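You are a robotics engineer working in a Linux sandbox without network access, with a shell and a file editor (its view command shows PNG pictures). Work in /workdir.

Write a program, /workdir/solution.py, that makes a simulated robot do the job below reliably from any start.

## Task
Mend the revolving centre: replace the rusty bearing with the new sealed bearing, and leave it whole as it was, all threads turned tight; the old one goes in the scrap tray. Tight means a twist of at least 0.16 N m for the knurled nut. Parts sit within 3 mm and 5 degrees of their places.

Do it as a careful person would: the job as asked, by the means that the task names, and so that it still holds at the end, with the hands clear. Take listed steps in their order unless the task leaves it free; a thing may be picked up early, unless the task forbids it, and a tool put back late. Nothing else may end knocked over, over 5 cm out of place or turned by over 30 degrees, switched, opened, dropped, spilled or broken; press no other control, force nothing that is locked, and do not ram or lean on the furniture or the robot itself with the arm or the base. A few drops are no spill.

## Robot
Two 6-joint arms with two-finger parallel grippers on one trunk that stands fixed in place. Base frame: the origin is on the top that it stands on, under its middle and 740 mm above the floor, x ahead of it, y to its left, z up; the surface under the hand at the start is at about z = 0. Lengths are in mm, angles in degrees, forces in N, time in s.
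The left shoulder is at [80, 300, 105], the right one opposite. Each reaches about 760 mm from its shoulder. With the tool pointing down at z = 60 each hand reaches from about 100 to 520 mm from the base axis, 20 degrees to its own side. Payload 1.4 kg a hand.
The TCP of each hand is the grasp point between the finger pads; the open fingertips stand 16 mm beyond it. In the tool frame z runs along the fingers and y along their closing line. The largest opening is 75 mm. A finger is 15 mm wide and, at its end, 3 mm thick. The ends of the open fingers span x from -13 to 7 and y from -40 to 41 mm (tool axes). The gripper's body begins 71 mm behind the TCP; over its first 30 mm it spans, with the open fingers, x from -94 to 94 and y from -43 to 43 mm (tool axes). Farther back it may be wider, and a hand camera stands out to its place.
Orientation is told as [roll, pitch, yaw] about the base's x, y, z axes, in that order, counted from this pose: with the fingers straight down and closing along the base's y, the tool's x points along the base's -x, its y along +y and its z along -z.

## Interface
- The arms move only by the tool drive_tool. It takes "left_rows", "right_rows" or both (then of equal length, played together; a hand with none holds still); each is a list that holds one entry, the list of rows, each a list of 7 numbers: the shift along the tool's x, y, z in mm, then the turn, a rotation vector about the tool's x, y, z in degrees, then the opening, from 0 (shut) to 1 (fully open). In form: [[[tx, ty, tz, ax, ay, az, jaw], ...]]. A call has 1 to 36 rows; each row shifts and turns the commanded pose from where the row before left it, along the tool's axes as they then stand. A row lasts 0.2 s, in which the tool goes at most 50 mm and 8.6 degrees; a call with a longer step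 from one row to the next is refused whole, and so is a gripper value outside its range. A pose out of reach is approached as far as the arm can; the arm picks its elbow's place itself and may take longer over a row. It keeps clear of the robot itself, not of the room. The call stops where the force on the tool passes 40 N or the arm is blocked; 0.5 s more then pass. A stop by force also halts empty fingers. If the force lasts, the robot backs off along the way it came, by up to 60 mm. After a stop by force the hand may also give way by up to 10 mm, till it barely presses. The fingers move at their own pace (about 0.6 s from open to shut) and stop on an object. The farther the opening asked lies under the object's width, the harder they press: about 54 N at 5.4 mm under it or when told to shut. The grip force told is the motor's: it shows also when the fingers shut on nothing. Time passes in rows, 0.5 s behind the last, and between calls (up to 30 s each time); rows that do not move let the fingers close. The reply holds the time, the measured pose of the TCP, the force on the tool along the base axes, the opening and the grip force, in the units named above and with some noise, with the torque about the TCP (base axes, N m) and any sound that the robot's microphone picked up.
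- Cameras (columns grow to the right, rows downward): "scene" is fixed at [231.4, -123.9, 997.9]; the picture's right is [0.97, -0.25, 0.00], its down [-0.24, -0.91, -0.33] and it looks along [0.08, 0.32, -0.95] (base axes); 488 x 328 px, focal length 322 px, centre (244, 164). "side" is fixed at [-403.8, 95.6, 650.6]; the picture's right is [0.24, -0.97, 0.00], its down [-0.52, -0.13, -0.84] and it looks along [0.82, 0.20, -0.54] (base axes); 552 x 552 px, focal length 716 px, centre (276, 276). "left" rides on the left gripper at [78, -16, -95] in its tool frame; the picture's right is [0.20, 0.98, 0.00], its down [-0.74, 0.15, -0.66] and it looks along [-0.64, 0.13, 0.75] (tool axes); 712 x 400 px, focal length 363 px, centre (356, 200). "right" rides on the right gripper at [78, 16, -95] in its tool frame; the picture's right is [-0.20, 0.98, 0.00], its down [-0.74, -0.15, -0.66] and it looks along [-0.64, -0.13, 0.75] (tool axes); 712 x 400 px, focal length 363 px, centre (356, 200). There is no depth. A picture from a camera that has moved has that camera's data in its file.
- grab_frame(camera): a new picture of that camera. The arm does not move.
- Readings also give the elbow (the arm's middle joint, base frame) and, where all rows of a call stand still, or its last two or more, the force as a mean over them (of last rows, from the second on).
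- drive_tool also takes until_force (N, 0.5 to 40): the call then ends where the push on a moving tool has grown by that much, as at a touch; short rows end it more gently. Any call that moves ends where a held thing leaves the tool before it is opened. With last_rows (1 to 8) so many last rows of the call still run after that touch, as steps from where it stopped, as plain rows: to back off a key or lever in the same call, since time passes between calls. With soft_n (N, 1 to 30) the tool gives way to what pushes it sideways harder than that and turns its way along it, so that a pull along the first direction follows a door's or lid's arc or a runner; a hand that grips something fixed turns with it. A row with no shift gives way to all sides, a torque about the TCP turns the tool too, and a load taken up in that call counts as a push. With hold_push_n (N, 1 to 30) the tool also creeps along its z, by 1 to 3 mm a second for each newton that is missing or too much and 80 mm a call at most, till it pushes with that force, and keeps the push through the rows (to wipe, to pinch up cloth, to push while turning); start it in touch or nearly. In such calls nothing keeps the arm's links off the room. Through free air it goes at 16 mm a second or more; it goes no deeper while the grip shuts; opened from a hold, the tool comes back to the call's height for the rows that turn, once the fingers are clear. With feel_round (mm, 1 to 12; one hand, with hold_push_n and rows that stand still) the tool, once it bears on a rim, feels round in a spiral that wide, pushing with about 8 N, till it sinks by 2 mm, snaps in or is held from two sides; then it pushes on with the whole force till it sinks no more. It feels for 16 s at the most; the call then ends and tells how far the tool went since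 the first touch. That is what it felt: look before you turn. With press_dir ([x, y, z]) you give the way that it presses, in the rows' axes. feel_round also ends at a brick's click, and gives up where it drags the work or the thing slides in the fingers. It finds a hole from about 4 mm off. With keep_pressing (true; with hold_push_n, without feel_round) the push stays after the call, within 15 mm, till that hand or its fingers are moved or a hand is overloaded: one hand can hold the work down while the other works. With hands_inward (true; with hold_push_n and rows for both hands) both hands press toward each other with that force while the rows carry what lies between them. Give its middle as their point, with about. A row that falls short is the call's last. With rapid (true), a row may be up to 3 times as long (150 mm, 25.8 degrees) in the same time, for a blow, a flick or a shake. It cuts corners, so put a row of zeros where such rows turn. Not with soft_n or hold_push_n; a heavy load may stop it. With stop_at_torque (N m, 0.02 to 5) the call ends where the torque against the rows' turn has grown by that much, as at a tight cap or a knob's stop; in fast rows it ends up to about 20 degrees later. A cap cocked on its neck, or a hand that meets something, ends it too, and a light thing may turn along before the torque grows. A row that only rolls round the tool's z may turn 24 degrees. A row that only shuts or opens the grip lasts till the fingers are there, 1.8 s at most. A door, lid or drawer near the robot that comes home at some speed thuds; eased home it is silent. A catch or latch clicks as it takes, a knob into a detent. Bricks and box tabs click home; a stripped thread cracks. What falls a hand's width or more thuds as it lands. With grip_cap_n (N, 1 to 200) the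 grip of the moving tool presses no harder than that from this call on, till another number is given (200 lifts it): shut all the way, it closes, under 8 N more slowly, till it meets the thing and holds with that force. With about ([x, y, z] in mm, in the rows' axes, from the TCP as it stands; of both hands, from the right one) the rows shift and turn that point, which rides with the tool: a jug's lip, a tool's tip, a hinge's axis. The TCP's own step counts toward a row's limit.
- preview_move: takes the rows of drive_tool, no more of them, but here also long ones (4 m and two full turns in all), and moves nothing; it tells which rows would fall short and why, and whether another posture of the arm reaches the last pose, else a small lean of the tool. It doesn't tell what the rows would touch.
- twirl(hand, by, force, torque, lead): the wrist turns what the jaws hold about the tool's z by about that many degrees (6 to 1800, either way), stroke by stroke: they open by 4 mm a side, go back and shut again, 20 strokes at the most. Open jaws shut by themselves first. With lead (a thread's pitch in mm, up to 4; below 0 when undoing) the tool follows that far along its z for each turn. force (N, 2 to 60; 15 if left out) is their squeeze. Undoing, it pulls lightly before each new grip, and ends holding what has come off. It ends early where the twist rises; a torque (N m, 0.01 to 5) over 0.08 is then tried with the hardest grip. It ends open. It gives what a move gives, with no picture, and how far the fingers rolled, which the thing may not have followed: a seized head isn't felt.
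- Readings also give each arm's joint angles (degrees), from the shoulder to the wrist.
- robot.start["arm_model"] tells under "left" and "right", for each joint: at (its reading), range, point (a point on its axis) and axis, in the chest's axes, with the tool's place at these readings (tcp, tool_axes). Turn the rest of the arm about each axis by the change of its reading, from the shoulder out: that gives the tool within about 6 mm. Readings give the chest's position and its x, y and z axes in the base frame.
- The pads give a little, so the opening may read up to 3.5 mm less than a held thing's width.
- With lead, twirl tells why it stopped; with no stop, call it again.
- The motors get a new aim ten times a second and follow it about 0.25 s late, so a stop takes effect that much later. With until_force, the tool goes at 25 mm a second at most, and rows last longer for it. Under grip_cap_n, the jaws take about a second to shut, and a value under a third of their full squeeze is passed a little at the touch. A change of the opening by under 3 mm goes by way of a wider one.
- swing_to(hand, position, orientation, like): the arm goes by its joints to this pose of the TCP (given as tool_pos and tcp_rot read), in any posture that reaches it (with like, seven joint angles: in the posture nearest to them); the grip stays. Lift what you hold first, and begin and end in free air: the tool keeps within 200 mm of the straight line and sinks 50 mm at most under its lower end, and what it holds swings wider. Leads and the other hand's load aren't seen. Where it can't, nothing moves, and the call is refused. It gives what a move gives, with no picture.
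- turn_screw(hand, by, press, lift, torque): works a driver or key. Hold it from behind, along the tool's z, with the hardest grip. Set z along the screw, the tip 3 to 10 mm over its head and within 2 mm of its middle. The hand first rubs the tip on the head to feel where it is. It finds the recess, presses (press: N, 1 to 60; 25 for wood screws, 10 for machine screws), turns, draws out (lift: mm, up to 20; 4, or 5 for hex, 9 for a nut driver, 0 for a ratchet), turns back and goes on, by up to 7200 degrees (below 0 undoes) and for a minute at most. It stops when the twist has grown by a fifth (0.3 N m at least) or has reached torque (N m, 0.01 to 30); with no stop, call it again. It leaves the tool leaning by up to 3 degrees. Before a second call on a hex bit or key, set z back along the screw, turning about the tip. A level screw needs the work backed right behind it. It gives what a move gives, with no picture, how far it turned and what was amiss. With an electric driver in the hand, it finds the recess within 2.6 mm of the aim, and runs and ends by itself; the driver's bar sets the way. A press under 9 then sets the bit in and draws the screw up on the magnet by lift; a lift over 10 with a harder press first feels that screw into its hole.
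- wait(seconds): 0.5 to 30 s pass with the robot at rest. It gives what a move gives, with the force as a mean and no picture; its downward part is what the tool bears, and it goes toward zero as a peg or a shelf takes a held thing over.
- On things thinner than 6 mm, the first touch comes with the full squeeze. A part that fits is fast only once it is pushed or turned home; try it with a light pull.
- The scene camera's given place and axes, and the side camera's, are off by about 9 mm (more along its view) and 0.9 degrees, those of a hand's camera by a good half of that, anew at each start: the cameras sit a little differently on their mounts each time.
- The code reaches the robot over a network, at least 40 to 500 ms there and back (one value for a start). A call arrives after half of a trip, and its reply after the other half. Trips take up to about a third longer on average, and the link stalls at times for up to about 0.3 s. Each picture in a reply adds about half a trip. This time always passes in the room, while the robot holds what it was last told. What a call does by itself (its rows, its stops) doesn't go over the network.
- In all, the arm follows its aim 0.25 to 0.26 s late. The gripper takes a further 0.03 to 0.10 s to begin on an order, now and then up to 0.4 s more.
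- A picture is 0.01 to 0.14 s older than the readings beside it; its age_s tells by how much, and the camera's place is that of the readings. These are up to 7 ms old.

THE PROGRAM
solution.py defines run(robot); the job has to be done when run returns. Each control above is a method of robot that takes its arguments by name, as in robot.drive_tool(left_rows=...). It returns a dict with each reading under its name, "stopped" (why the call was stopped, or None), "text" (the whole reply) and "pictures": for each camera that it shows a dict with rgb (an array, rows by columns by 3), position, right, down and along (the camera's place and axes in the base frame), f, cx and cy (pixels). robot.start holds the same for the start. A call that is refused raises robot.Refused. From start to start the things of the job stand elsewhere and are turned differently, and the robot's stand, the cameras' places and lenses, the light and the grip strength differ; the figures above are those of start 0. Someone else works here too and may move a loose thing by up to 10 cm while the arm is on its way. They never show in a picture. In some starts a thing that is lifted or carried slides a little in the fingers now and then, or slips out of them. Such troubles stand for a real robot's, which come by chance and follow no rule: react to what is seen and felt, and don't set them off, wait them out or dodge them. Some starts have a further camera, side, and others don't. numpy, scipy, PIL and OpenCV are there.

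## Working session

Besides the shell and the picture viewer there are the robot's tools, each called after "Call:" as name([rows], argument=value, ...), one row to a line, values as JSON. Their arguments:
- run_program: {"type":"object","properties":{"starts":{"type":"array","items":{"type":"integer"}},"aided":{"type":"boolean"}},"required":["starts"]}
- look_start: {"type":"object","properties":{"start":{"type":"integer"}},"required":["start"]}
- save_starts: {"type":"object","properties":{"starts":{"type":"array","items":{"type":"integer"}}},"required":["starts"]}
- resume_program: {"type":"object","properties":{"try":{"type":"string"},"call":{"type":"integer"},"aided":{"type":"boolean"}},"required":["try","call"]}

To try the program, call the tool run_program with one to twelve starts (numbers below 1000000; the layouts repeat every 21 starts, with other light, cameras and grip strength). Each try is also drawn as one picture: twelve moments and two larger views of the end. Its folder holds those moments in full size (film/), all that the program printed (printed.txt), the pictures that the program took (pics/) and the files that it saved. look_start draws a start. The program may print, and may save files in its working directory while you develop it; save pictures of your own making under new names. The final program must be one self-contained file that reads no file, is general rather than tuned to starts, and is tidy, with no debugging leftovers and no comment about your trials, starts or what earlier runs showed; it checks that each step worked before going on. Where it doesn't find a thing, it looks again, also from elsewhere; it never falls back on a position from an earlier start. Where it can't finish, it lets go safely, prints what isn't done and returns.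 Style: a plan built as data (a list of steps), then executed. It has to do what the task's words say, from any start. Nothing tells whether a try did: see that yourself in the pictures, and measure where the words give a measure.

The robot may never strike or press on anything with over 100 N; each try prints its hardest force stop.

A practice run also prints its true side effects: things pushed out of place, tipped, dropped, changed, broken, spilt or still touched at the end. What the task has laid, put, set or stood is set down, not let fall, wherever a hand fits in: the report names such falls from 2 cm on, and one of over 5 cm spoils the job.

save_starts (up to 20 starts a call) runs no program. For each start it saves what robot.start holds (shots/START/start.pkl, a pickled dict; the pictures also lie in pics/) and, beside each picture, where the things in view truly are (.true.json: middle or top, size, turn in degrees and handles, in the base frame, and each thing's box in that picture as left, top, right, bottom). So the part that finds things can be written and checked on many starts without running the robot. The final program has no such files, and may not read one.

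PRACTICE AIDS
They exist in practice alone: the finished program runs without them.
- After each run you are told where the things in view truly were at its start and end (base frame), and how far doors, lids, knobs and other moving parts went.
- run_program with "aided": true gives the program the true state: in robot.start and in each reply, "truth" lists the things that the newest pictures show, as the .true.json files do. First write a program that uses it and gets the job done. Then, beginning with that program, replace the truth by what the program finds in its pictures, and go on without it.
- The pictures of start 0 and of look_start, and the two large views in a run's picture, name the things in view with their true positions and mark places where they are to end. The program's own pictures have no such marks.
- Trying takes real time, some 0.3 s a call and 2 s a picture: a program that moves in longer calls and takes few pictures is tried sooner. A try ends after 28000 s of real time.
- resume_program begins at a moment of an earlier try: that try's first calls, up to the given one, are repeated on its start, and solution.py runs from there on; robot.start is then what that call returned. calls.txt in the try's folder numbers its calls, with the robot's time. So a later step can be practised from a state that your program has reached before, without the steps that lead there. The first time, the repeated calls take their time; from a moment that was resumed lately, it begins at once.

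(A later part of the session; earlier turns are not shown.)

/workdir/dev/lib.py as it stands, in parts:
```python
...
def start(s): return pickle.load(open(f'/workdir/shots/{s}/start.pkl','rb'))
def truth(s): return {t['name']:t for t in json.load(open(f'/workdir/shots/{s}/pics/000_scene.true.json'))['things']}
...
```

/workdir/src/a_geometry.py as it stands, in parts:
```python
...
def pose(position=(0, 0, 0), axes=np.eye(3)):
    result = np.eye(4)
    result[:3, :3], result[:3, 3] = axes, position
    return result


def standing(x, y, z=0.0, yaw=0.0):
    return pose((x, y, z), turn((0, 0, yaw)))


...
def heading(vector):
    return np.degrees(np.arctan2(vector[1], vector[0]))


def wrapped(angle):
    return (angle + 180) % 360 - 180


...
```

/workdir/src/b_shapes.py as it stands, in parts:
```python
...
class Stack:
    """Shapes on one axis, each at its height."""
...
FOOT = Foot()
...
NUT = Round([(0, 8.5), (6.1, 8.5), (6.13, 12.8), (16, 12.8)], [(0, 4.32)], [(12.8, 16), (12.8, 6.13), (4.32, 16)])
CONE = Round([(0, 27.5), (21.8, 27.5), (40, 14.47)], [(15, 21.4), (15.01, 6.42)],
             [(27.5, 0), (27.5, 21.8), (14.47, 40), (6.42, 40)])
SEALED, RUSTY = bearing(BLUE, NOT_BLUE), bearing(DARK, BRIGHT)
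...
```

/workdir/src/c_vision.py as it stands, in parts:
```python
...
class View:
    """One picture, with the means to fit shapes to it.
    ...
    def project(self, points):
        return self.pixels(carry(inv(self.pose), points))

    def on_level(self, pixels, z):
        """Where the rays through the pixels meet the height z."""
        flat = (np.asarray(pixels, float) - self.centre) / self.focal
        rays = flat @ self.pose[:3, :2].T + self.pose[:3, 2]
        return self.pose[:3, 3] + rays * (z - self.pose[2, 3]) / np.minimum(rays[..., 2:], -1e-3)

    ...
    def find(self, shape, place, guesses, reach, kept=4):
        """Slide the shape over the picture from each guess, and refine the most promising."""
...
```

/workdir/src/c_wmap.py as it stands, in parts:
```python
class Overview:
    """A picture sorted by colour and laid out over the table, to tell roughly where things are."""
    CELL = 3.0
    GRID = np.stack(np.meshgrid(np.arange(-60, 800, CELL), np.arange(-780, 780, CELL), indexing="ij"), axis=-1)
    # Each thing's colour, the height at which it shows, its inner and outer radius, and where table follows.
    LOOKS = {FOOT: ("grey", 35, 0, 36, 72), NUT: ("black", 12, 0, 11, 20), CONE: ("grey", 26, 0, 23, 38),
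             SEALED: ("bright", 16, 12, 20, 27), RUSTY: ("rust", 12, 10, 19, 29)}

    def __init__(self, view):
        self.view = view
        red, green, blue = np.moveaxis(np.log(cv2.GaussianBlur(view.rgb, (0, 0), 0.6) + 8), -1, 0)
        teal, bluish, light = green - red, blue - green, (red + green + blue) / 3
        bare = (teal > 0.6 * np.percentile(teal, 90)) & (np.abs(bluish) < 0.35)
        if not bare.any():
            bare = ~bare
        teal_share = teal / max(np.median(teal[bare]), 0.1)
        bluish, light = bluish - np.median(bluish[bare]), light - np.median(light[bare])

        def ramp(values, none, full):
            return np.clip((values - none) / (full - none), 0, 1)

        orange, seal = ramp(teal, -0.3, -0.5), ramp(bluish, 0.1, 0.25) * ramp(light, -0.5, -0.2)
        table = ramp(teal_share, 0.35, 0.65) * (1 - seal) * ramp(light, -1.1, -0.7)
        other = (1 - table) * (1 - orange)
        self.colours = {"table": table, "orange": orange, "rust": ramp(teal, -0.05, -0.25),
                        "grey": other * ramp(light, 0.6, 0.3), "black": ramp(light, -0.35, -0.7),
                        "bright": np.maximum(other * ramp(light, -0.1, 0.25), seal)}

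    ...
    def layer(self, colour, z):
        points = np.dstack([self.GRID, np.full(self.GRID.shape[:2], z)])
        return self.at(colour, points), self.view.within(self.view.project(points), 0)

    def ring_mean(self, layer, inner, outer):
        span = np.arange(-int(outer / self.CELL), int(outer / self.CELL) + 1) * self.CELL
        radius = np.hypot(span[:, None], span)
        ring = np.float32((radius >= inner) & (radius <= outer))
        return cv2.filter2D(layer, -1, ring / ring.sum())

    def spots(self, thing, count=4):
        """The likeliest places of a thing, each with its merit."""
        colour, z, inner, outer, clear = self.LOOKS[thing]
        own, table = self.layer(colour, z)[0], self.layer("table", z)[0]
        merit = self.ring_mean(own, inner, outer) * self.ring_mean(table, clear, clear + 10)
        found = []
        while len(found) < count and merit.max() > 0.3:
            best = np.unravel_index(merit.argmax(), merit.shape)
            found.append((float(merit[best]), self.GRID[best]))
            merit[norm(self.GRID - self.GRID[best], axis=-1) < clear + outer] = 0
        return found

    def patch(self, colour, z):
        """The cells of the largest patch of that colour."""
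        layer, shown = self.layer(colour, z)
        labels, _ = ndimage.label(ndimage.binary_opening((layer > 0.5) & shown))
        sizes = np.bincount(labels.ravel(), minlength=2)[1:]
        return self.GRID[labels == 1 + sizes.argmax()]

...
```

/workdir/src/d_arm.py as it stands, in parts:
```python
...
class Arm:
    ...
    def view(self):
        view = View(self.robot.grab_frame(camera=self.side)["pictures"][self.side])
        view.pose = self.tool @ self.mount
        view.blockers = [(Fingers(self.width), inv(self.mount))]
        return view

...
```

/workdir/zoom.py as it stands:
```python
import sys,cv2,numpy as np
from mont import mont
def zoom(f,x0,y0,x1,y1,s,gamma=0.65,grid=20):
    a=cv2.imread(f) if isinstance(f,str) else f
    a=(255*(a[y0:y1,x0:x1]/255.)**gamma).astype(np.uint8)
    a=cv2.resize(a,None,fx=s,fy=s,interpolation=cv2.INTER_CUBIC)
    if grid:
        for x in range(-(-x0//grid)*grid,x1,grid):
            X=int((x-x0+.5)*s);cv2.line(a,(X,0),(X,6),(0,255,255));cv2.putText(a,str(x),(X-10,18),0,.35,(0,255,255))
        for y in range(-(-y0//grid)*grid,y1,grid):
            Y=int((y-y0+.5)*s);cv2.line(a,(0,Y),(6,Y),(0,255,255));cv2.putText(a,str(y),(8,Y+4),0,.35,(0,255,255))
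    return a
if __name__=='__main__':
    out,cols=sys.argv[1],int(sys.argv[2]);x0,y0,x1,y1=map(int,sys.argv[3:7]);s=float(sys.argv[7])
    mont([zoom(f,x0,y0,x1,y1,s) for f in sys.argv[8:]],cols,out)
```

View /workdir/v/a.png

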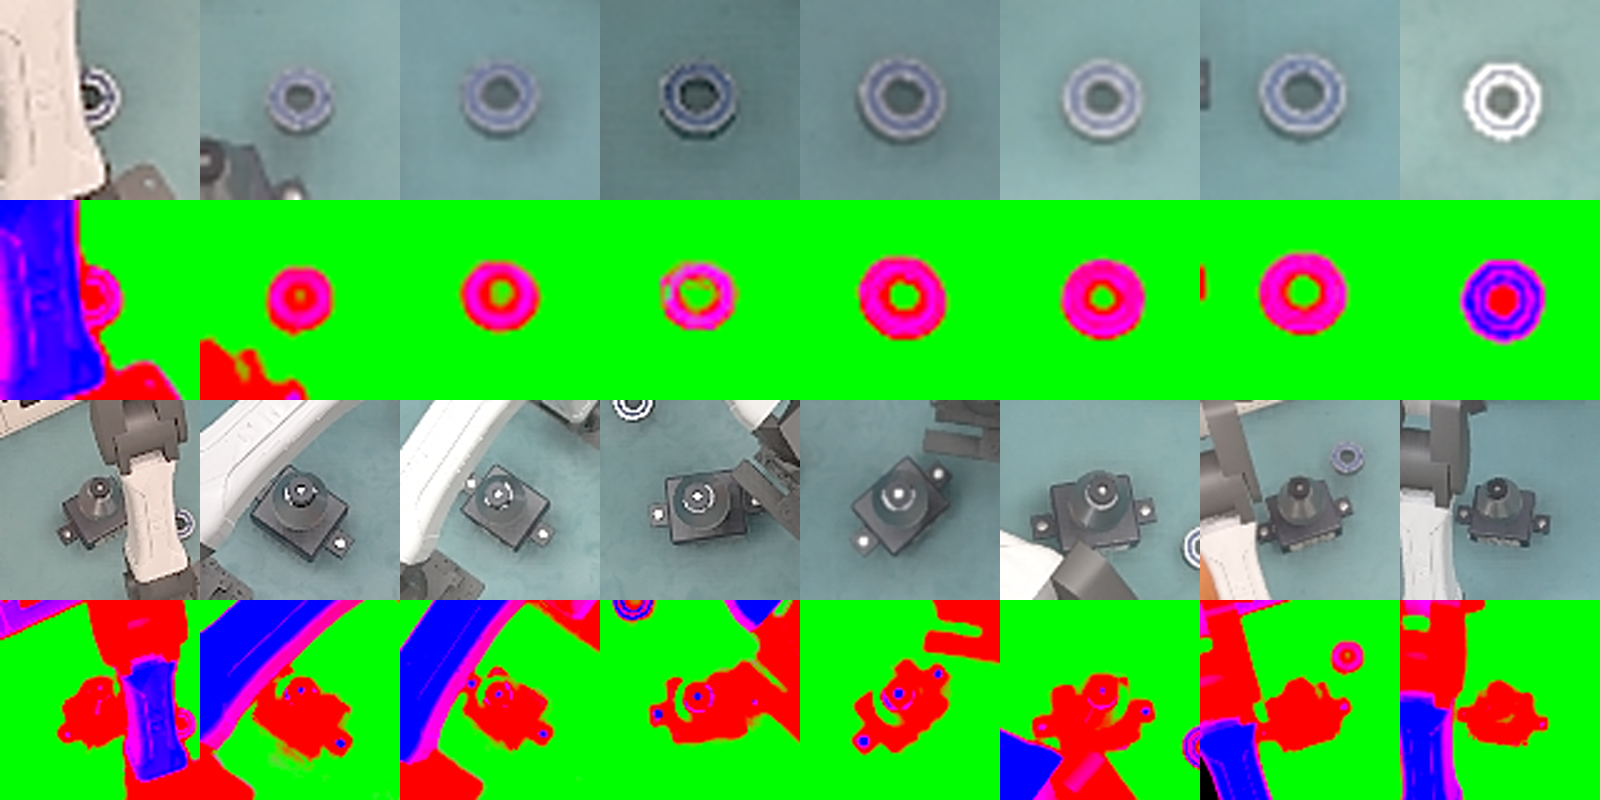

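```bash
cd /workdir; python3 - <<'E'
s=open('src/c_wmap.py').read()
a=s.index('    def spots(');b=s.index('    def patch(')
s=s[:a]+'''    def spots(self, thing, count):
        """The places whose colours suit the thing best, each with its merit."""
        colour, z, inner, outer, clear = self.LOOKS[thing]
        (own, shown), (table, _) = self.layer(colour, z), self.layer("table", z)
        merit = shown * self.ring_mean(own, inner, outer) * self.ring_mean(table, clear, clear + 10)
        for _ in range(count):
            best = np.unravel_index(merit.argmax(), merit.shape)
            if merit[best] > 0.2:
                yield float(merit[best]), self.GRID[best]
            merit[norm(self.GRID - self.GRID[best], axis=-1) < 1.3 * clear] = 0

    def candidates(self, thing, shape, yaws=(0,), count=10):
        """The poses at which the thing may stand, each with its merit, the best first."""
        found, guesses = [], np.outer(yaws, (0, 0, 0, 1 / 180))
        for merit, spot in self.spots(thing, count):
            def place(guess):
                return inv(self.view.pose) @ standing(*(*spot, 0, 0) + guess * (30, 30, 8, 180))

            reach = 0.7 * self.LOOKS[thing][4] * self.view.focal / max(place(guesses[0])[2, 3], 150)
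            fit = self.view.find(shape, place, guesses, int(reach), kept=2)
            where = self.view.pose @ fit.pose
            level = self.view.on_level(self.view.project(where[:3, 3]), 0)
            found.append((fit.score * merit ** 0.5, pose(level, where[:3, :3])))
        return sorted(found, key=lambda candidate: -candidate[0])

'''+s[b:]
s=s.replace('SEALED: ("bright"','SEALED: ("steel"').replace('''"bright": np.maximum(other * ramp(light, -0.1, 0.25), seal)}''','''"steel": other * ramp(light, -0.6, -0.25), "bright": other * ramp(light, -0.1, 0.25)}''').replace('FOOT: ("grey", 35, 0, 36, 72)','FOOT: ("dark", 35, 0, 36, 68)').replace('''"grey": other * ramp(light, 0.6, 0.3), "black": ramp(light, -0.35, -0.7),''','''"dark": np.maximum(other * ramp(light, 0.5, 0.2), ramp(light, -0.15, -0.4)),
                        "black": ramp(light, -0.35, -0.7),''').replace('CONE: ("grey"','CONE: ("dark"')
open('src/c_wmap.py','w').write(s)
E
cat > dev/d5.py <<'E'
from lib import *
from multiprocessing import Pool
def one(s):
    d=start(s);T=truth(s);o=Overview(View(d['pictures'][sys.argv[1]]));t=time.time();out=f'{s:2d}'
    for C,n in ((o.candidates(FOOT,Stack((FOOT,0),(CONE,59.5),(NUT,99.5)),range(-90,90,15),24),'cone head'),(o.candidates(SEALED,SEALED),'sealed bearing')):
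        out+=' | '+' '.join(f'{m:.2f}:{norm(p[:2,3]-T[n]["centre"][:2]):<3.0f}' for m,p in C[:3]).ljust(18)
        if n[0]=='c': out+=f' {wrapped(2*(heading(C[0][1][:2,0])-T[n]["yaw"]))/2:3.0f}'
    return out+f' {time.time()-t:.0f}s'
R=Pool(2).map(one,range(40))
for a,b in zip(R[:20],R[20:]): print(a,'   ',b)
E
cd dev; python3 d5.py scene
```

```text
 0 | 0.68:31  0.35:337 0.33:307  -0 | 0.64:36  0.22:468 0.18:239 8s     20 | 0.61:29  0.38:305 0.23:194  -1 | 0.71:29  0.20:185 0.15:340 8s
 1 | 0.59:8   0.39:411 0.26:184   1 | 0.88:8   0.21:275 0.13:498 8s     21 | 0.72:23  0.28:315 0.22:265   0 | 0.90:24  0.20:263 0.14:139 8s
 2 | 0.68:6   0.36:364 0.28:201  -1 | 0.92:6   0.19:445 0.17:152 7s     22 | 0.64:25  0.32:440 0.28:131  -0 | 0.70:28  0.21:103 0.17:268 5s
 3 | 0.66:3   0.34:268 0.27:297  -0 | 0.92:2   0.19:285 0.18:469 8s     23 | 0.80:2   0.37:207 0.30:207   1 | 0.92:1   0.22:355 0.18:152 6s
 4 | 0.70:25  0.40:351 0.33:538  -0 | 0.49:22  0.21:303 0.19:204 8s     24 | 0.73:30  0.33:252 0.32:271   0 | 0.80:31  0.18:490 0.16:84  7s
 5 | 0.63:10  0.35:323 0.31:498   1 | 0.46:10  0.23:50  0.15:429 8s     25 | 0.71:7   0.24:591 0.22:676  -0 | 0.84:8   0.17:303 0.16:472 8s
 6 | 0.55:23  0.37:376 0.26:175  -1 | 0.45:22  0.20:263 0.15:656 8s     26 | 0.72:4   0.26:329 0.22:508  -1 | 0.91:3   0.16:316 0.15:251 8s
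 7 | 0.74:13  0.32:382 0.27:288   1 | 0.93:13  0.20:235 0.16:468 7s     27 | 0.61:29  0.38:397 0.30:577  -0 | 0.39:28  0.21:463 0.19:228 7s
 8 | 0.73:8   0.26:563 0.25:452  -1 | 0.70:12  0.16:397 0.16:441 7s     28 | 0.68:22  0.35:402 0.25:285  -0 | 0.84:23  0.15:205 0.15:233 7s
 9 | 0.74:2   0.36:368 0.27:160  -0 | 0.60:1   0.19:342 0.18:281 8s     29 | 0.73:18  0.24:370 0.23:596   0 | 0.89:17  0.19:570 0.18:83  7s
10 | 0.63:10  0.38:402 0.20:243  -0 | 0.89:8   0.18:183 0.16:496 8s     30 | 0.65:9   0.40:372 0.34:578  -1 | 0.53:8   0.19:248 0.14:322 7s
11 | 0.76:8   0.34:365 0.29:204  -0 | 0.72:7   0.18:246 0.16:271 7s     31 | 0.60:27  0.39:404 0.31:634   0 | 0.81:26  0.24:448 0.12:548 7s
12 | 0.51:24  0.36:377 0.30:151  -0 | 0.24:26  0.16:102 0.15:446 9s     32 | 0.71:6   0.31:216 0.28:369  -0 | 0.88:7   0.19:363 0.15:438 7s
13 | 0.66:17  0.33:304 0.28:254   0 | 0.79:14  0.21:132 0.21:86  7s     33 | 0.64:10  0.41:358 0.23:136  -0 | 0.81:10  0.21:311 0.16:253 7s
14 | 0.63:24  0.31:364 0.27:575  -0 | 0.93:25  0.17:370 0.17:288 8s     34 | 0.82:13  0.29:276 0.23:206  -1 | 0.95:13  0.18:333 0.18:243 6s
15 | 0.58:7   0.36:312 0.33:446   0 | 0.91:8   0.16:379 0.15:195 8s     35 | 0.58:33  0.40:370 0.23:182  -1 | 0.90:29  0.05:630 0.05:664 7s
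16 | 0.67:24  0.39:336 0.28:514  -0 | 0.48:24  0.18:577 0.17:203 8s     36 | 0.72:20  0.43:304 0.23:232  -1 | 0.66:19  0.21:193 0.14:560 8s
17 | 0.70:37  0.28:237 0.24:155  -1 | 0.73:38  0.15:186 0.15:272 8s     37 | 0.70:30  0.33:334 0.29:471  -0 | 0.75:29  0.19:180 0.19:258 7s
18 | 0.74:7   0.36:362 0.32:197   0 | 0.60:9   0.18:349 0.16:498 8s     38 | 0.69:5   0.28:202 0.26:372  -0 | 0.85:6   0.22:364 0.19:370 6s
19 | 0.70:22  0.32:196 0.28:372  -1 | 0.92:21  0.19:292 0.16:162 7s     39 | 0.69:26  0.26:224 0.23:603   0 | 0.52:22  0.16:384 0.14:357 6s
```

```bash
cd /workdir && ls && cat mk.sh && cat src/a_geometry.py src/b_shapes.py
```

```text
__pycache__
dev
mk.sh
mont.py
pics
runs
shots
solution.py
src
start0
summ.py
v
zoom.py
#!/bin/bash
# mk.sh [extra dev files]: dev build with logging hooks; mk.sh final: clean build
cd /workdir
if [ "$1" = final ]; then cat src/*.py > solution.py; else cat src/*.py "$@" dev/hooks.py > solution.py; fi
python3 -m py_compile solution.py
"""Replace the rusty bearing of the revolving centre with the sealed one.

Lengths are in mm and angles in degrees. A pose is a 4 x 4 matrix. Things are
found by fitting the edges of their known shapes to the pictures.
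"""
import cv2
import numpy as np
from numpy.linalg import inv, norm
from scipy import ndimage
from scipy.spatial.transform import Rotation

# ---------------------------------------------------------------- geometry

UP = np.array([0.0, 0.0, 1.0])
FINGERS_DOWN = np.diag([-1.0, 1.0, -1.0])


def turn(vector):
    """The rotation matrix of a rotation vector."""
    return cv2.Rodrigues(np.radians(np.array(vector, float)))[0]


def turn_vector(axes):
    return Rotation.from_matrix(axes).as_rotvec(degrees=True)


def pose(position=(0, 0, 0), axes=np.eye(3)):
    result = np.eye(4)
    result[:3, :3], result[:3, 3] = axes, position
    return result


def standing(x, y, z=0.0, yaw=0.0):
    return pose((x, y, z), turn((0, 0, yaw)))


def shifted(start, shift):
    return pose(shift) @ start


def carry(by, points):
    return np.asarray(points, float) @ by[:3, :3].T + by[:3, 3]


def heading(vector):
    return np.degrees(np.arctan2(vector[1], vector[0]))


def wrapped(angle):
    return (angle + 180) % 360 - 180


def angle_between(a, b):
    return np.degrees(np.arctan2(norm(np.cross(a, b)), np.dot(a, b)))


# ------------------------------------------------------------------ shapes
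# A shape lists its edges as rows of point, tangent and tone. Seen from the eye
# an edge runs anticlockwise round its inner side; the tone tells how that side
# differs from the outer one.

ANY, DARK, BRIGHT, BLUE, NOT_BLUE, NOT_TABLE = range(6)
TONES = np.array([[0, 0, 0], [-0.3, -0.75, -0.6], [0.58, 0.58, 0.58],
                  [-0.8, -0.4, 1.0], [0.8, 0.4, -1.0], [1.1, -1.3, 0.0]])


def line(a, b, count, tone=ANY):
    a, b = np.array(a, float), np.array(b, float)
    share = (np.arange(count)[:, None] + 0.5) / count
    return np.c_[a + share * (b - a), np.tile([*(b - a) / norm(b - a), tone], (count, 1))]


def circle(radius, z, tone=ANY, x=0.0):
    count = int(8 + 2.2 * radius)
    angle = np.arange(count) * 2 * np.pi / count
    cos, sin, one = np.cos(angle), np.sin(angle), np.ones(count)
    return np.c_[x + radius * cos, radius * sin, z * one, -sin, cos, 0 * one, tone * one]


def box_outline(middle, half, radius, eye, tone, spacing=3.5):
    """The outline of a box whose edges are rounded by the radius."""
    half = np.array(half, float) - radius
    edges = []
    for along, one, other in ((0, 1, 2), (1, 2, 0), (2, 0, 1)):
        axis = np.eye(3)[along]
        for signs in ((1, 1), (1, -1), (-1, 1), (-1, -1)):
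            corner = np.zeros(3)
            corner[[one, other]] = signs
            centre = middle + corner * half
            sight = (eye - centre) * (1 - axis)
            if sight[one] * signs[0] * sight[other] * signs[1] >= 0:
                continue
            out = np.zeros(3)
            out[[one, other]] = np.abs(sight[[other, one]]) * signs / norm(sight)
            way = axis * half * np.sign(sight[one] * out[other] - sight[other] * out[one])
            centre = centre + radius * out
            edges.append(line(centre - way, centre + way, int(2 * half[along] / spacing) + 1, tone))
    return edges


class Round:
    """A turned part about its z axis, from the (z, radius) corners of its outside and bore."""

    def __init__(self, outside, bore, rims, flank_tone=ANY):
        self.outside, self.bore = np.array(outside, float), np.array(bore, float)
        self.height, self.radius = self.outside.max(axis=0)
        self.rims = [circle(*rim) for rim in rims]
        self.flank_tone = flank_tone

    def holds(self, points, margin=0.0):
        radius, z = np.hypot(points[..., 0], points[..., 1]), points[..., 2]
        return ((z > self.outside[0, 0] - margin) & (z < self.height + margin)
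                & (radius < np.interp(z, *self.outside.T) + margin)
                & (radius >= np.interp(z, *self.bore.T) - margin))

    def edges(self, eye):
        edges = list(self.rims)
        for (z0, r0), (z1, r1) in zip(self.outside, self.outside[1:]):
            if z1 - z0 < 5:
                continue
            cos = (r0 + (r1 - r0) * (eye[2] - z0) / (z1 - z0)) / (norm(eye[:2]) + 1e-9)
            if abs(cos) < 0.95:
                for side in (1, -1):
                    angle = np.arctan2(eye[1], eye[0]) + side * np.arccos(cos)
                    out = np.array([np.cos(angle), np.sin(angle), 0])
                    ends = [r0 * out + z0 * UP, r1 * out + z1 * UP][::side]
                    edges.append(line(*ends, int((z1 - z0) / 3), self.flank_tone))
        return np.vstack(edges)


class Foot:
    """The centre's block, with a bolted lug at each end."""
    BLOCK, ROUNDING = np.array([39.63, 34.62, 15.55]), 2.8
    LUGS = np.array([62.2, 11.8, 3.8])
    BOLT_X, BOLT_RADIUS, BOLT_TOP = 52.33, 4.62, 10.2

    def holds(self, points, margin=0.0):
        beyond = np.abs(points - self.BLOCK[2] * UP) - (self.BLOCK - self.ROUNDING)
        return ((norm(np.maximum(beyond, 0), axis=-1) < self.ROUNDING + margin)
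                | (np.abs(points - self.LUGS[2] * UP) < self.LUGS + margin).all(axis=-1))

    def edges(self, eye):
        return np.vstack(
            box_outline(self.BLOCK[2] * UP, self.BLOCK, self.ROUNDING, eye, DARK)
            + box_outline(self.LUGS[2] * UP, self.LUGS, 0.3, eye, DARK, 2.5)
            + [circle(self.BOLT_RADIUS, self.BOLT_TOP, BRIGHT, x) for x in (self.BOLT_X, -self.BOLT_X)])


class Stack:
    """Shapes on one axis, each at its height."""

    def __init__(self, *layers):
        self.layers = layers

    def holds(self, points, margin=0.0):
        return np.any([shape.holds(points - z * UP, margin) for shape, z in self.layers], axis=0)

    def edges(self, eye):
        return np.vstack([shape.edges(eye - z * UP) + z * np.eye(7)[2] for shape, z in self.layers])


class Fingers:
    """Both fingers at an opening, in the tool frame."""
    FRONT, TIP, HEEL, SLOPE, FLARE = 6.5, 16.1, -5.4, 0.82, 0.5
    THICKNESS = np.array([(-50.0, 23.9), (-10.8, 7.55), (16.1, 2.76)])

    def __init__(self, opening):
        self.half = opening / 2

    def back(self, z):
        return self.HEEL - self.SLOPE * (self.TIP - z)

    def holds(self, points, margin=0.0):
        x, y, z = points[..., 0], np.abs(points[..., 1]) - self.half, points[..., 2]
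        return ((z < self.TIP + margin) & (x < self.FRONT + margin) & (x > self.back(z) - margin)
                & (y > -margin) & (y < np.interp(z, *self.THICKNESS.T) + margin))

    def outline(self, side):
        corners = [(self.FRONT, self.half + thickness, z) for z, thickness in self.THICKNESS]
        corners += [(self.FRONT, self.half, self.TIP), (self.HEEL, self.half, self.TIP),
                    (self.back(-25), self.half + self.FLARE, -25)]
        return (np.array(corners) * (1, side, 1))[::side]

    def edges(self, eye):
        return np.vstack([line(a, b, int(2 + 3 * np.sqrt(norm(b - a))), DARK) for side in (1, -1)
                          for a, b in zip(self.outline(side), self.outline(side)[1:])])


class Frame:
    """A closed outline of straight edges."""

    def __init__(self, corners, tone, spacing):
        self.corners = np.array(corners, float)
        self.sides = np.vstack([line(a, b, int(norm(b - a) / spacing), tone)
                                for a, b in zip(self.corners, np.roll(self.corners, -1, axis=0))])

    def holds(self, points, margin=0.0):
        return np.zeros(points.shape[:-1], bool)

    def edges(self, eye):
        return self.sides


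def bearing(seal_tone, race_tone):
    return Round([(0, 21), (16, 21)], [(0, 10.43)],
                 [(21, 16), (21, 0), (17.8, 16, seal_tone), (13.47, 16, race_tone), (10.43, 16)])


FOOT = Foot()
SPINDLE = Round([(30, 15.7), (50.3, 15.7), (52, 13), (58, 13), (58.01, 10), (72, 10), (74, 8), (74.01, 6),
                 (99, 6), (100, 4), (109.5, 4), (111, 2.9)], [(0, 0)],
                [(15.7, 50.3, BRIGHT), (2.9, 111)])
NUT = Round([(0, 8.5), (6.1, 8.5), (6.13, 12.8), (16, 12.8)], [(0, 4.32)], [(12.8, 16), (12.8, 6.13), (4.32, 16)])
CONE = Round([(0, 27.5), (21.8, 27.5), (40, 14.47)], [(15, 21.4), (15.01, 6.42)],
             [(27.5, 0), (27.5, 21.8), (14.47, 40), (6.42, 40)])
SEALED, RUSTY = bearing(BLUE, NOT_BLUE), bearing(DARK, BRIGHT)
TRAY = Frame([(75, 55, 30), (-75, 55, 30), (-75, -55, 30), (75, -55, 30)], ANY, 5)
LEAFLET = Frame([(210, 37, 265), (-210, 37, 265), (-210, -96, 2), (210, -96, 2)], BRIGHT, 10)
```

```bash
cd /workdir && cat src/c_vision.py src/c_wmap.py
```

```text
# ------------------------------------------------------------------ vision

class Fit:
    """A shape fitted to a picture: its pose in the camera's frame and how well it fits."""

    def __init__(self, guess, placed, information, matched, seen):
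        self.guess, self.pose, self.information = guess, placed, information
        self.score = matched / (seen + 10)


class View:
    """One picture, with the means to fit shapes to it.

    A fit varies a guess whose entries are standard normal beforehand; the
    function `place` turns the guess into the shape's pose in the camera's frame.
    """
    DIRECTIONS = 16
    RAY_STEPS = np.r_[0.8, 1.5:40:1.5, 40:150:3]

    def __init__(self, picture):
        self.rgb = np.asarray(picture["rgb"], np.float32)
        self.size = np.array(self.rgb.shape[1::-1])
        self.focal, self.centre = picture["f"], np.array([picture["cx"], picture["cy"]]) - 0.5
        axes = np.column_stack([picture["right"], picture["down"], picture["along"]])
        self.pose = pose(picture["position"], Rotation.from_matrix(axes).as_matrix())
        level = np.median(self.rgb[: len(self.rgb) // 2, :, 1]) + 4
        image = cv2.GaussianBlur(110 * np.sqrt((self.rgb + 4) / level), (0, 0), 0.7)
        self.slopes = [cv2.Scharr(image, -1, *order, scale=1 / 32) for order in ((1, 0), (0, 1))]
        self.blockers = []
        self.responses = {}

    def pixels(self, points):
        """The pixels of points given in the camera's frame."""
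        return self.focal * points[..., :2] / np.maximum(points[..., 2:], 1) + self.centre

    def project(self, points):
        return self.pixels(carry(inv(self.pose), points))

    def on_level(self, pixels, z):
        """Where the rays through the pixels meet the height z."""
        flat = (np.asarray(pixels, float) - self.centre) / self.focal
        rays = flat @ self.pose[:3, :2].T + self.pose[:3, 2]
        return self.pose[:3, 3] + rays * (z - self.pose[2, 3]) / np.minimum(rays[..., 2:], -1e-3)

    def within(self, pixels, border=2):
        return ((pixels >= border) & (pixels <= self.size - 1 - border)).all(axis=-1)

    def visible(self, shape, placed, blockers=()):
        """The shape's edges that neither it nor a blocker hides."""
        eye = inv(placed)[:3, 3]
        edges = shape.edges(eye)
        rays = eye - edges[:, :3]
        rays /= norm(rays, axis=1, keepdims=True)
        path = edges[:, None, :3] + rays[:, None] * self.RAY_STEPS[:, None]
        hidden = shape.holds(path, -0.05)
        for blocker, where in blockers:
            hidden |= blocker.holds(carry(inv(where) @ placed, path), 1.0)
        return edges[~hidden.any(axis=1)]

    def drawn(self, edges, placed):
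        """The pixels of the edges and their inward normals."""
        pixels = self.pixels(carry(placed, edges[:, :3]))
        along = self.pixels(carry(placed, edges[:, :3] + 0.1 * edges[:, 3:6])) - pixels
        return pixels, along[:, ::-1] * (1, -1) / (norm(along, axis=1, keepdims=True) + 1e-9)

    @staticmethod
    def strength(across, along, tones):
        """How much the colour slopes across and along an edge speak for it."""
        plain = norm(across, axis=-1) - norm(along, axis=-1)
        toned = (across * tones).sum(axis=-1) - np.abs((along * tones).sum(axis=-1))
        return np.maximum(np.where(tones.any(axis=-1), toned, plain), 0)

    def nearest_edges(self, pixels, normals, tones, reach):
        """The offset of the picture's edge along each normal, and its strength."""
        steps = np.arange(-reach - 0.5, reach + 0.6, 0.5)
        where = (pixels[:, None] + normals[:, None] * steps[:, None]).astype(np.float32)
        dx, dy = (cv2.remap(slope, where, None, cv2.INTER_CUBIC) for slope in self.slopes)
        nx, ny, tones = normals[:, :1, None], normals[:, 1:, None], TONES[tones.astype(int), None]
        across = dx * nx + dy * ny
        profile = self.strength(across, 0 * across, tones)
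        before, here, after = profile[:, :-2], profile[:, 1:-1], profile[:, 2:]
        strength = self.strength(across, dx * ny - dy * nx, tones)[:, 1:-1]
        strength = strength * ((here >= before) & (here > after))
        offsets = steps[1:-1] + 0.25 * (before - after) / np.minimum(before - 2 * here + after, -1e-6)
        merit = strength / (strength + 4) * np.exp(-(steps[1:-1] / reach) ** 2)
        best = np.arange(len(pixels)), merit.argmax(axis=1)
        return np.clip(offsets[best], -reach, reach), strength[best]

    def response(self, tone, direction):
        """A padded map of how well each pixel suits an edge of that tone and direction."""
        if (tone, direction) not in self.responses:
            angle = 2 * np.pi * direction / self.DIRECTIONS
            cos, sin, (dx, dy) = float(np.cos(angle)), float(np.sin(angle)), self.slopes
            strength = self.strength(dx * cos + dy * sin, dx * sin - dy * cos, np.float32(TONES[tone]))
            response = cv2.GaussianBlur(strength / (strength + 3), (0, 0), 1.0)
            self.responses[tone, direction] = response
        return self.responses[tone, direction]

    def slide(self, edges, placed, reach):
        """The best shift of the drawn edges within reach pixels, and its merit."""
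        pixels, normals = self.drawn(edges, placed)
        directions = np.round(heading(normals.T) / 360 * self.DIRECTIONS).astype(int) % self.DIRECTIONS
        total = np.zeros((2 * reach + 1, 2 * reach + 1), np.float32)
        corners = np.round(pixels).astype(int) - reach
        lows, highs = np.maximum(corners, 0), np.minimum(corners + len(total), self.size)
        for (x, y), (x0, y0), (x1, y1), tone, direction in zip(
                corners.tolist(), lows.tolist(), highs.tolist(), edges[:, 6], directions):
            if x1 > x0 and y1 > y0:
                total[y0 - y:y1 - y, x0 - x:x1 - x] += self.response(int(tone), direction)[y0:y1, x0:x1]
        _, merit, _, best = cv2.minMaxLoc(total)
        return np.array(best) - reach, merit / max(len(edges), 1)

    def motion(self, points, place, guess):
        """How the points' pixels change with each entry of the guess."""
        here = self.pixels(carry(place(guess), points))
        return np.stack([(self.pixels(carry(place(guess + step), points)) - here) / 1e-3
                         for step in 1e-3 * np.eye(len(guess))], axis=-1)

    def refine(self, shape, place, guess, reaches=(5, 4, 3, 2, 2, 1.5, 1.5)):
        """Pull the shape's edges onto the picture's."""
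        unit = np.eye(len(guess))
        for reach in reaches:
            edges = self.visible(shape, place(guess), self.blockers)
            edges = edges[self.within(self.drawn(edges, place(guess))[0])]
            if len(edges) < 12:
                return Fit(guess, place(guess), 0 * unit, 0, 0)
            pixels, normals = self.drawn(edges, place(guess))
            offsets, strength = self.nearest_edges(pixels, normals, edges[:, 6], reach)
            slope = np.einsum("ni,nik->nk", normals, self.motion(edges[:, :3], place, guess))
            trust, step = strength ** 2 / (strength ** 2 + 9), np.zeros(len(guess))
            for scale in (reach, reach / 2, reach / 3, reach / 4):
                weights = 2 * trust / (1 + ((offsets - slope @ step) / scale) ** 2)
                information = slope.T @ (weights[:, None] * slope)
                step = np.linalg.solve(information + unit, slope.T @ (weights * offsets) - guess)
            guess = guess + step
        matched = (np.abs(offsets - slope @ step) < 0.8) & (strength > 1.2)
        return Fit(guess, place(guess), information, matched.sum(), len(edges))

    def find(self, shape, place, guesses, reach, kept=4):
        """Slide the shape over the picture from each guess, and refine the most promising."""
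        trials = []
        for guess in guesses:
            edges = self.visible(shape, place(guess))
            shift, merit = self.slide(edges, place(guess), reach)
            trials.append((merit, guess, edges[::3, :3], shift))
        fits = [self.refine(shape, place, guesses[0])]
        for _, guess, points, shift in sorted(trials, key=lambda trial: -trial[0])[:kept]:
            goal = self.pixels(carry(place(guess), points)) + shift
            for _ in range(3):
                slope = self.motion(points, place, guess).reshape(-1, len(guess)) / 4
                miss = (goal - self.pixels(carry(place(guess), points))).ravel() / 4
                guess = guess + np.linalg.solve(slope.T @ slope + np.eye(len(guess)), slope.T @ miss - guess)
            fits.append(self.refine(shape, place, guess))
        return max(fits, key=lambda fit: fit.score - 0.003 * fit.guess @ fit.guess)


def scattered(count, spread):
    """Guesses to search from: the expected one, then others with that spread."""
    guesses = np.random.default_rng(0).normal(size=(count, len(spread))) * spread
    guesses[0] = 0
    return guesses


class Overview:
    """A picture sorted by colour and laid out over the table, to tell roughly where things are."""
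    CELL = 3.0
    GRID = np.stack(np.meshgrid(np.arange(-60, 800, CELL), np.arange(-780, 780, CELL), indexing="ij"), axis=-1)
    # Each thing's colour, the height at which it shows, its inner and outer radius, and where table follows.
    LOOKS = {FOOT: ("dark", 35, 0, 36, 68), NUT: ("black", 12, 0, 11, 20), CONE: ("dark", 26, 0, 23, 38),
             SEALED: ("steel", 16, 12, 20, 27), RUSTY: ("rust", 12, 10, 19, 29)}

    def __init__(self, view):
        self.view = view
        red, green, blue = np.moveaxis(np.log(cv2.GaussianBlur(view.rgb, (0, 0), 0.6) + 8), -1, 0)
        teal, bluish, light = green - red, blue - green, (red + green + blue) / 3
        bare = (teal > 0.6 * np.percentile(teal, 90)) & (np.abs(bluish) < 0.35)
        if not bare.any():
            bare = ~bare
        teal_share = teal / max(np.median(teal[bare]), 0.1)
        bluish, light = bluish - np.median(bluish[bare]), light - np.median(light[bare])

        def ramp(values, none, full):
            return np.clip((values - none) / (full - none), 0, 1)

        orange, seal = ramp(teal, -0.3, -0.5), ramp(bluish, 0.1, 0.25) * ramp(light, -0.5, -0.2)
        table = ramp(teal_share, 0.35, 0.65) * (1 - seal) * ramp(light, -1.1, -0.7)
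        other = (1 - table) * (1 - orange)
        self.colours = {"table": table, "orange": orange, "rust": ramp(teal, -0.05, -0.25),
                        "dark": np.maximum(other * ramp(light, 0.5, 0.2), ramp(light, -0.15, -0.4)),
                        "black": ramp(light, -0.35, -0.7),
                        "steel": other * ramp(light, -0.6, -0.25), "bright": other * ramp(light, -0.1, 0.25)}

    def at(self, colour, points):
        """How much of that colour shows at the points; one half outside the picture."""
        pixels = self.view.project(points).astype(np.float32)
        return cv2.remap(self.colours[colour], pixels, None, cv2.INTER_LINEAR, borderValue=0.5)

    def layer(self, colour, z):
        points = np.dstack([self.GRID, np.full(self.GRID.shape[:2], z)])
        return self.at(colour, points), self.view.within(self.view.project(points), 0)

    def ring_mean(self, layer, inner, outer):
        span = np.arange(-int(outer / self.CELL), int(outer / self.CELL) + 1) * self.CELL
        radius = np.hypot(span[:, None], span)
        ring = np.float32((radius >= inner) & (radius <= outer))
        return cv2.filter2D(layer, -1, ring / ring.sum())

    def spots(self, thing, count):
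        """The places whose colours suit the thing best, each with its merit."""
        colour, z, inner, outer, clear = self.LOOKS[thing]
        (own, shown), (table, _) = self.layer(colour, z), self.layer("table", z)
        merit = shown * self.ring_mean(own, inner, outer) * self.ring_mean(table, clear, clear + 10)
        for _ in range(count):
            best = np.unravel_index(merit.argmax(), merit.shape)
            if merit[best] > 0.2:
                yield float(merit[best]), self.GRID[best]
            merit[norm(self.GRID - self.GRID[best], axis=-1) < 1.3 * clear] = 0

    def candidates(self, thing, shape, yaws=(0,), count=10):
        """The poses at which the thing may stand, each with its merit, the best first."""
        found, guesses = [], np.outer(yaws, (0, 0, 0, 1 / 180))
        for merit, spot in self.spots(thing, count):
            def place(guess):
                return inv(self.view.pose) @ standing(*(*spot, 0, 0) + guess * (30, 30, 8, 180))

            reach = 0.7 * self.LOOKS[thing][4] * self.view.focal / max(place(guesses[0])[2, 3], 150)
            fit = self.view.find(shape, place, guesses, int(reach), kept=2)
            where = self.view.pose @ fit.pose
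            level = self.view.on_level(self.view.project(where[:3, 3]), 0)
            found.append((fit.score * merit ** 0.5, pose(level, where[:3, :3])))
        return sorted(found, key=lambda candidate: -candidate[0])

    def patch(self, colour, z):
        """The cells of the largest patch of that colour."""
        layer, shown = self.layer(colour, z)
        labels, _ = ndimage.label(ndimage.binary_opening((layer > 0.5) & shown))
        sizes = np.bincount(labels.ravel(), minlength=2)[1:]
        return self.GRID[labels == 1 + sizes.argmax()]

    def tray(self):
        """The tray's pose if all of it shows, else None."""
        cells = self.patch("orange", 24)
        if len(cells) < 600:
            return None
        middle, sides, yaw = cv2.minAreaRect(np.float32(cells))
        if not (138 < max(sides) < 180 and 100 < min(sides) < 138):
            return None
        return standing(*middle, 0, yaw + 90 * (sides[1] > sides[0]))

    def leaflet(self):
        """The pose of the leaflet, whose sheet faces the robot, or None."""
        cells = self.GRID[::7, ::7].reshape(-1, 2)
        rim = LEAFLET.sides[::2, :3]
        middle = rim.mean(axis=0)
        trials = []
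        for yaw in range(-180, 1, 6):
            inner, outer = (np.c_[cells, np.zeros(len(cells))][:, None]
                            + carry(standing(0, 0, 0, yaw), middle + scale * (rim - middle)) for scale in (0.9, 1.12))
            merit = (self.at("bright", inner) * (1 + self.at("table", outer) - self.at("bright", outer))
                     - self.at("table", inner)).mean(axis=1)
            trials.append((merit.max(), *cells[merit.argmax()], yaw))
        _, x, y, yaw = max(trials)
        fit = self.view.find(
            LEAFLET, lambda guess: inv(self.view.pose) @ standing(*(x, y, 0, yaw) + guess * (20, 20, 15, 4)),
            scattered(30, (0, 0, 1, 1)), 12)
        return self.view.pose @ fit.pose if fit.score > 0.25 else None
```

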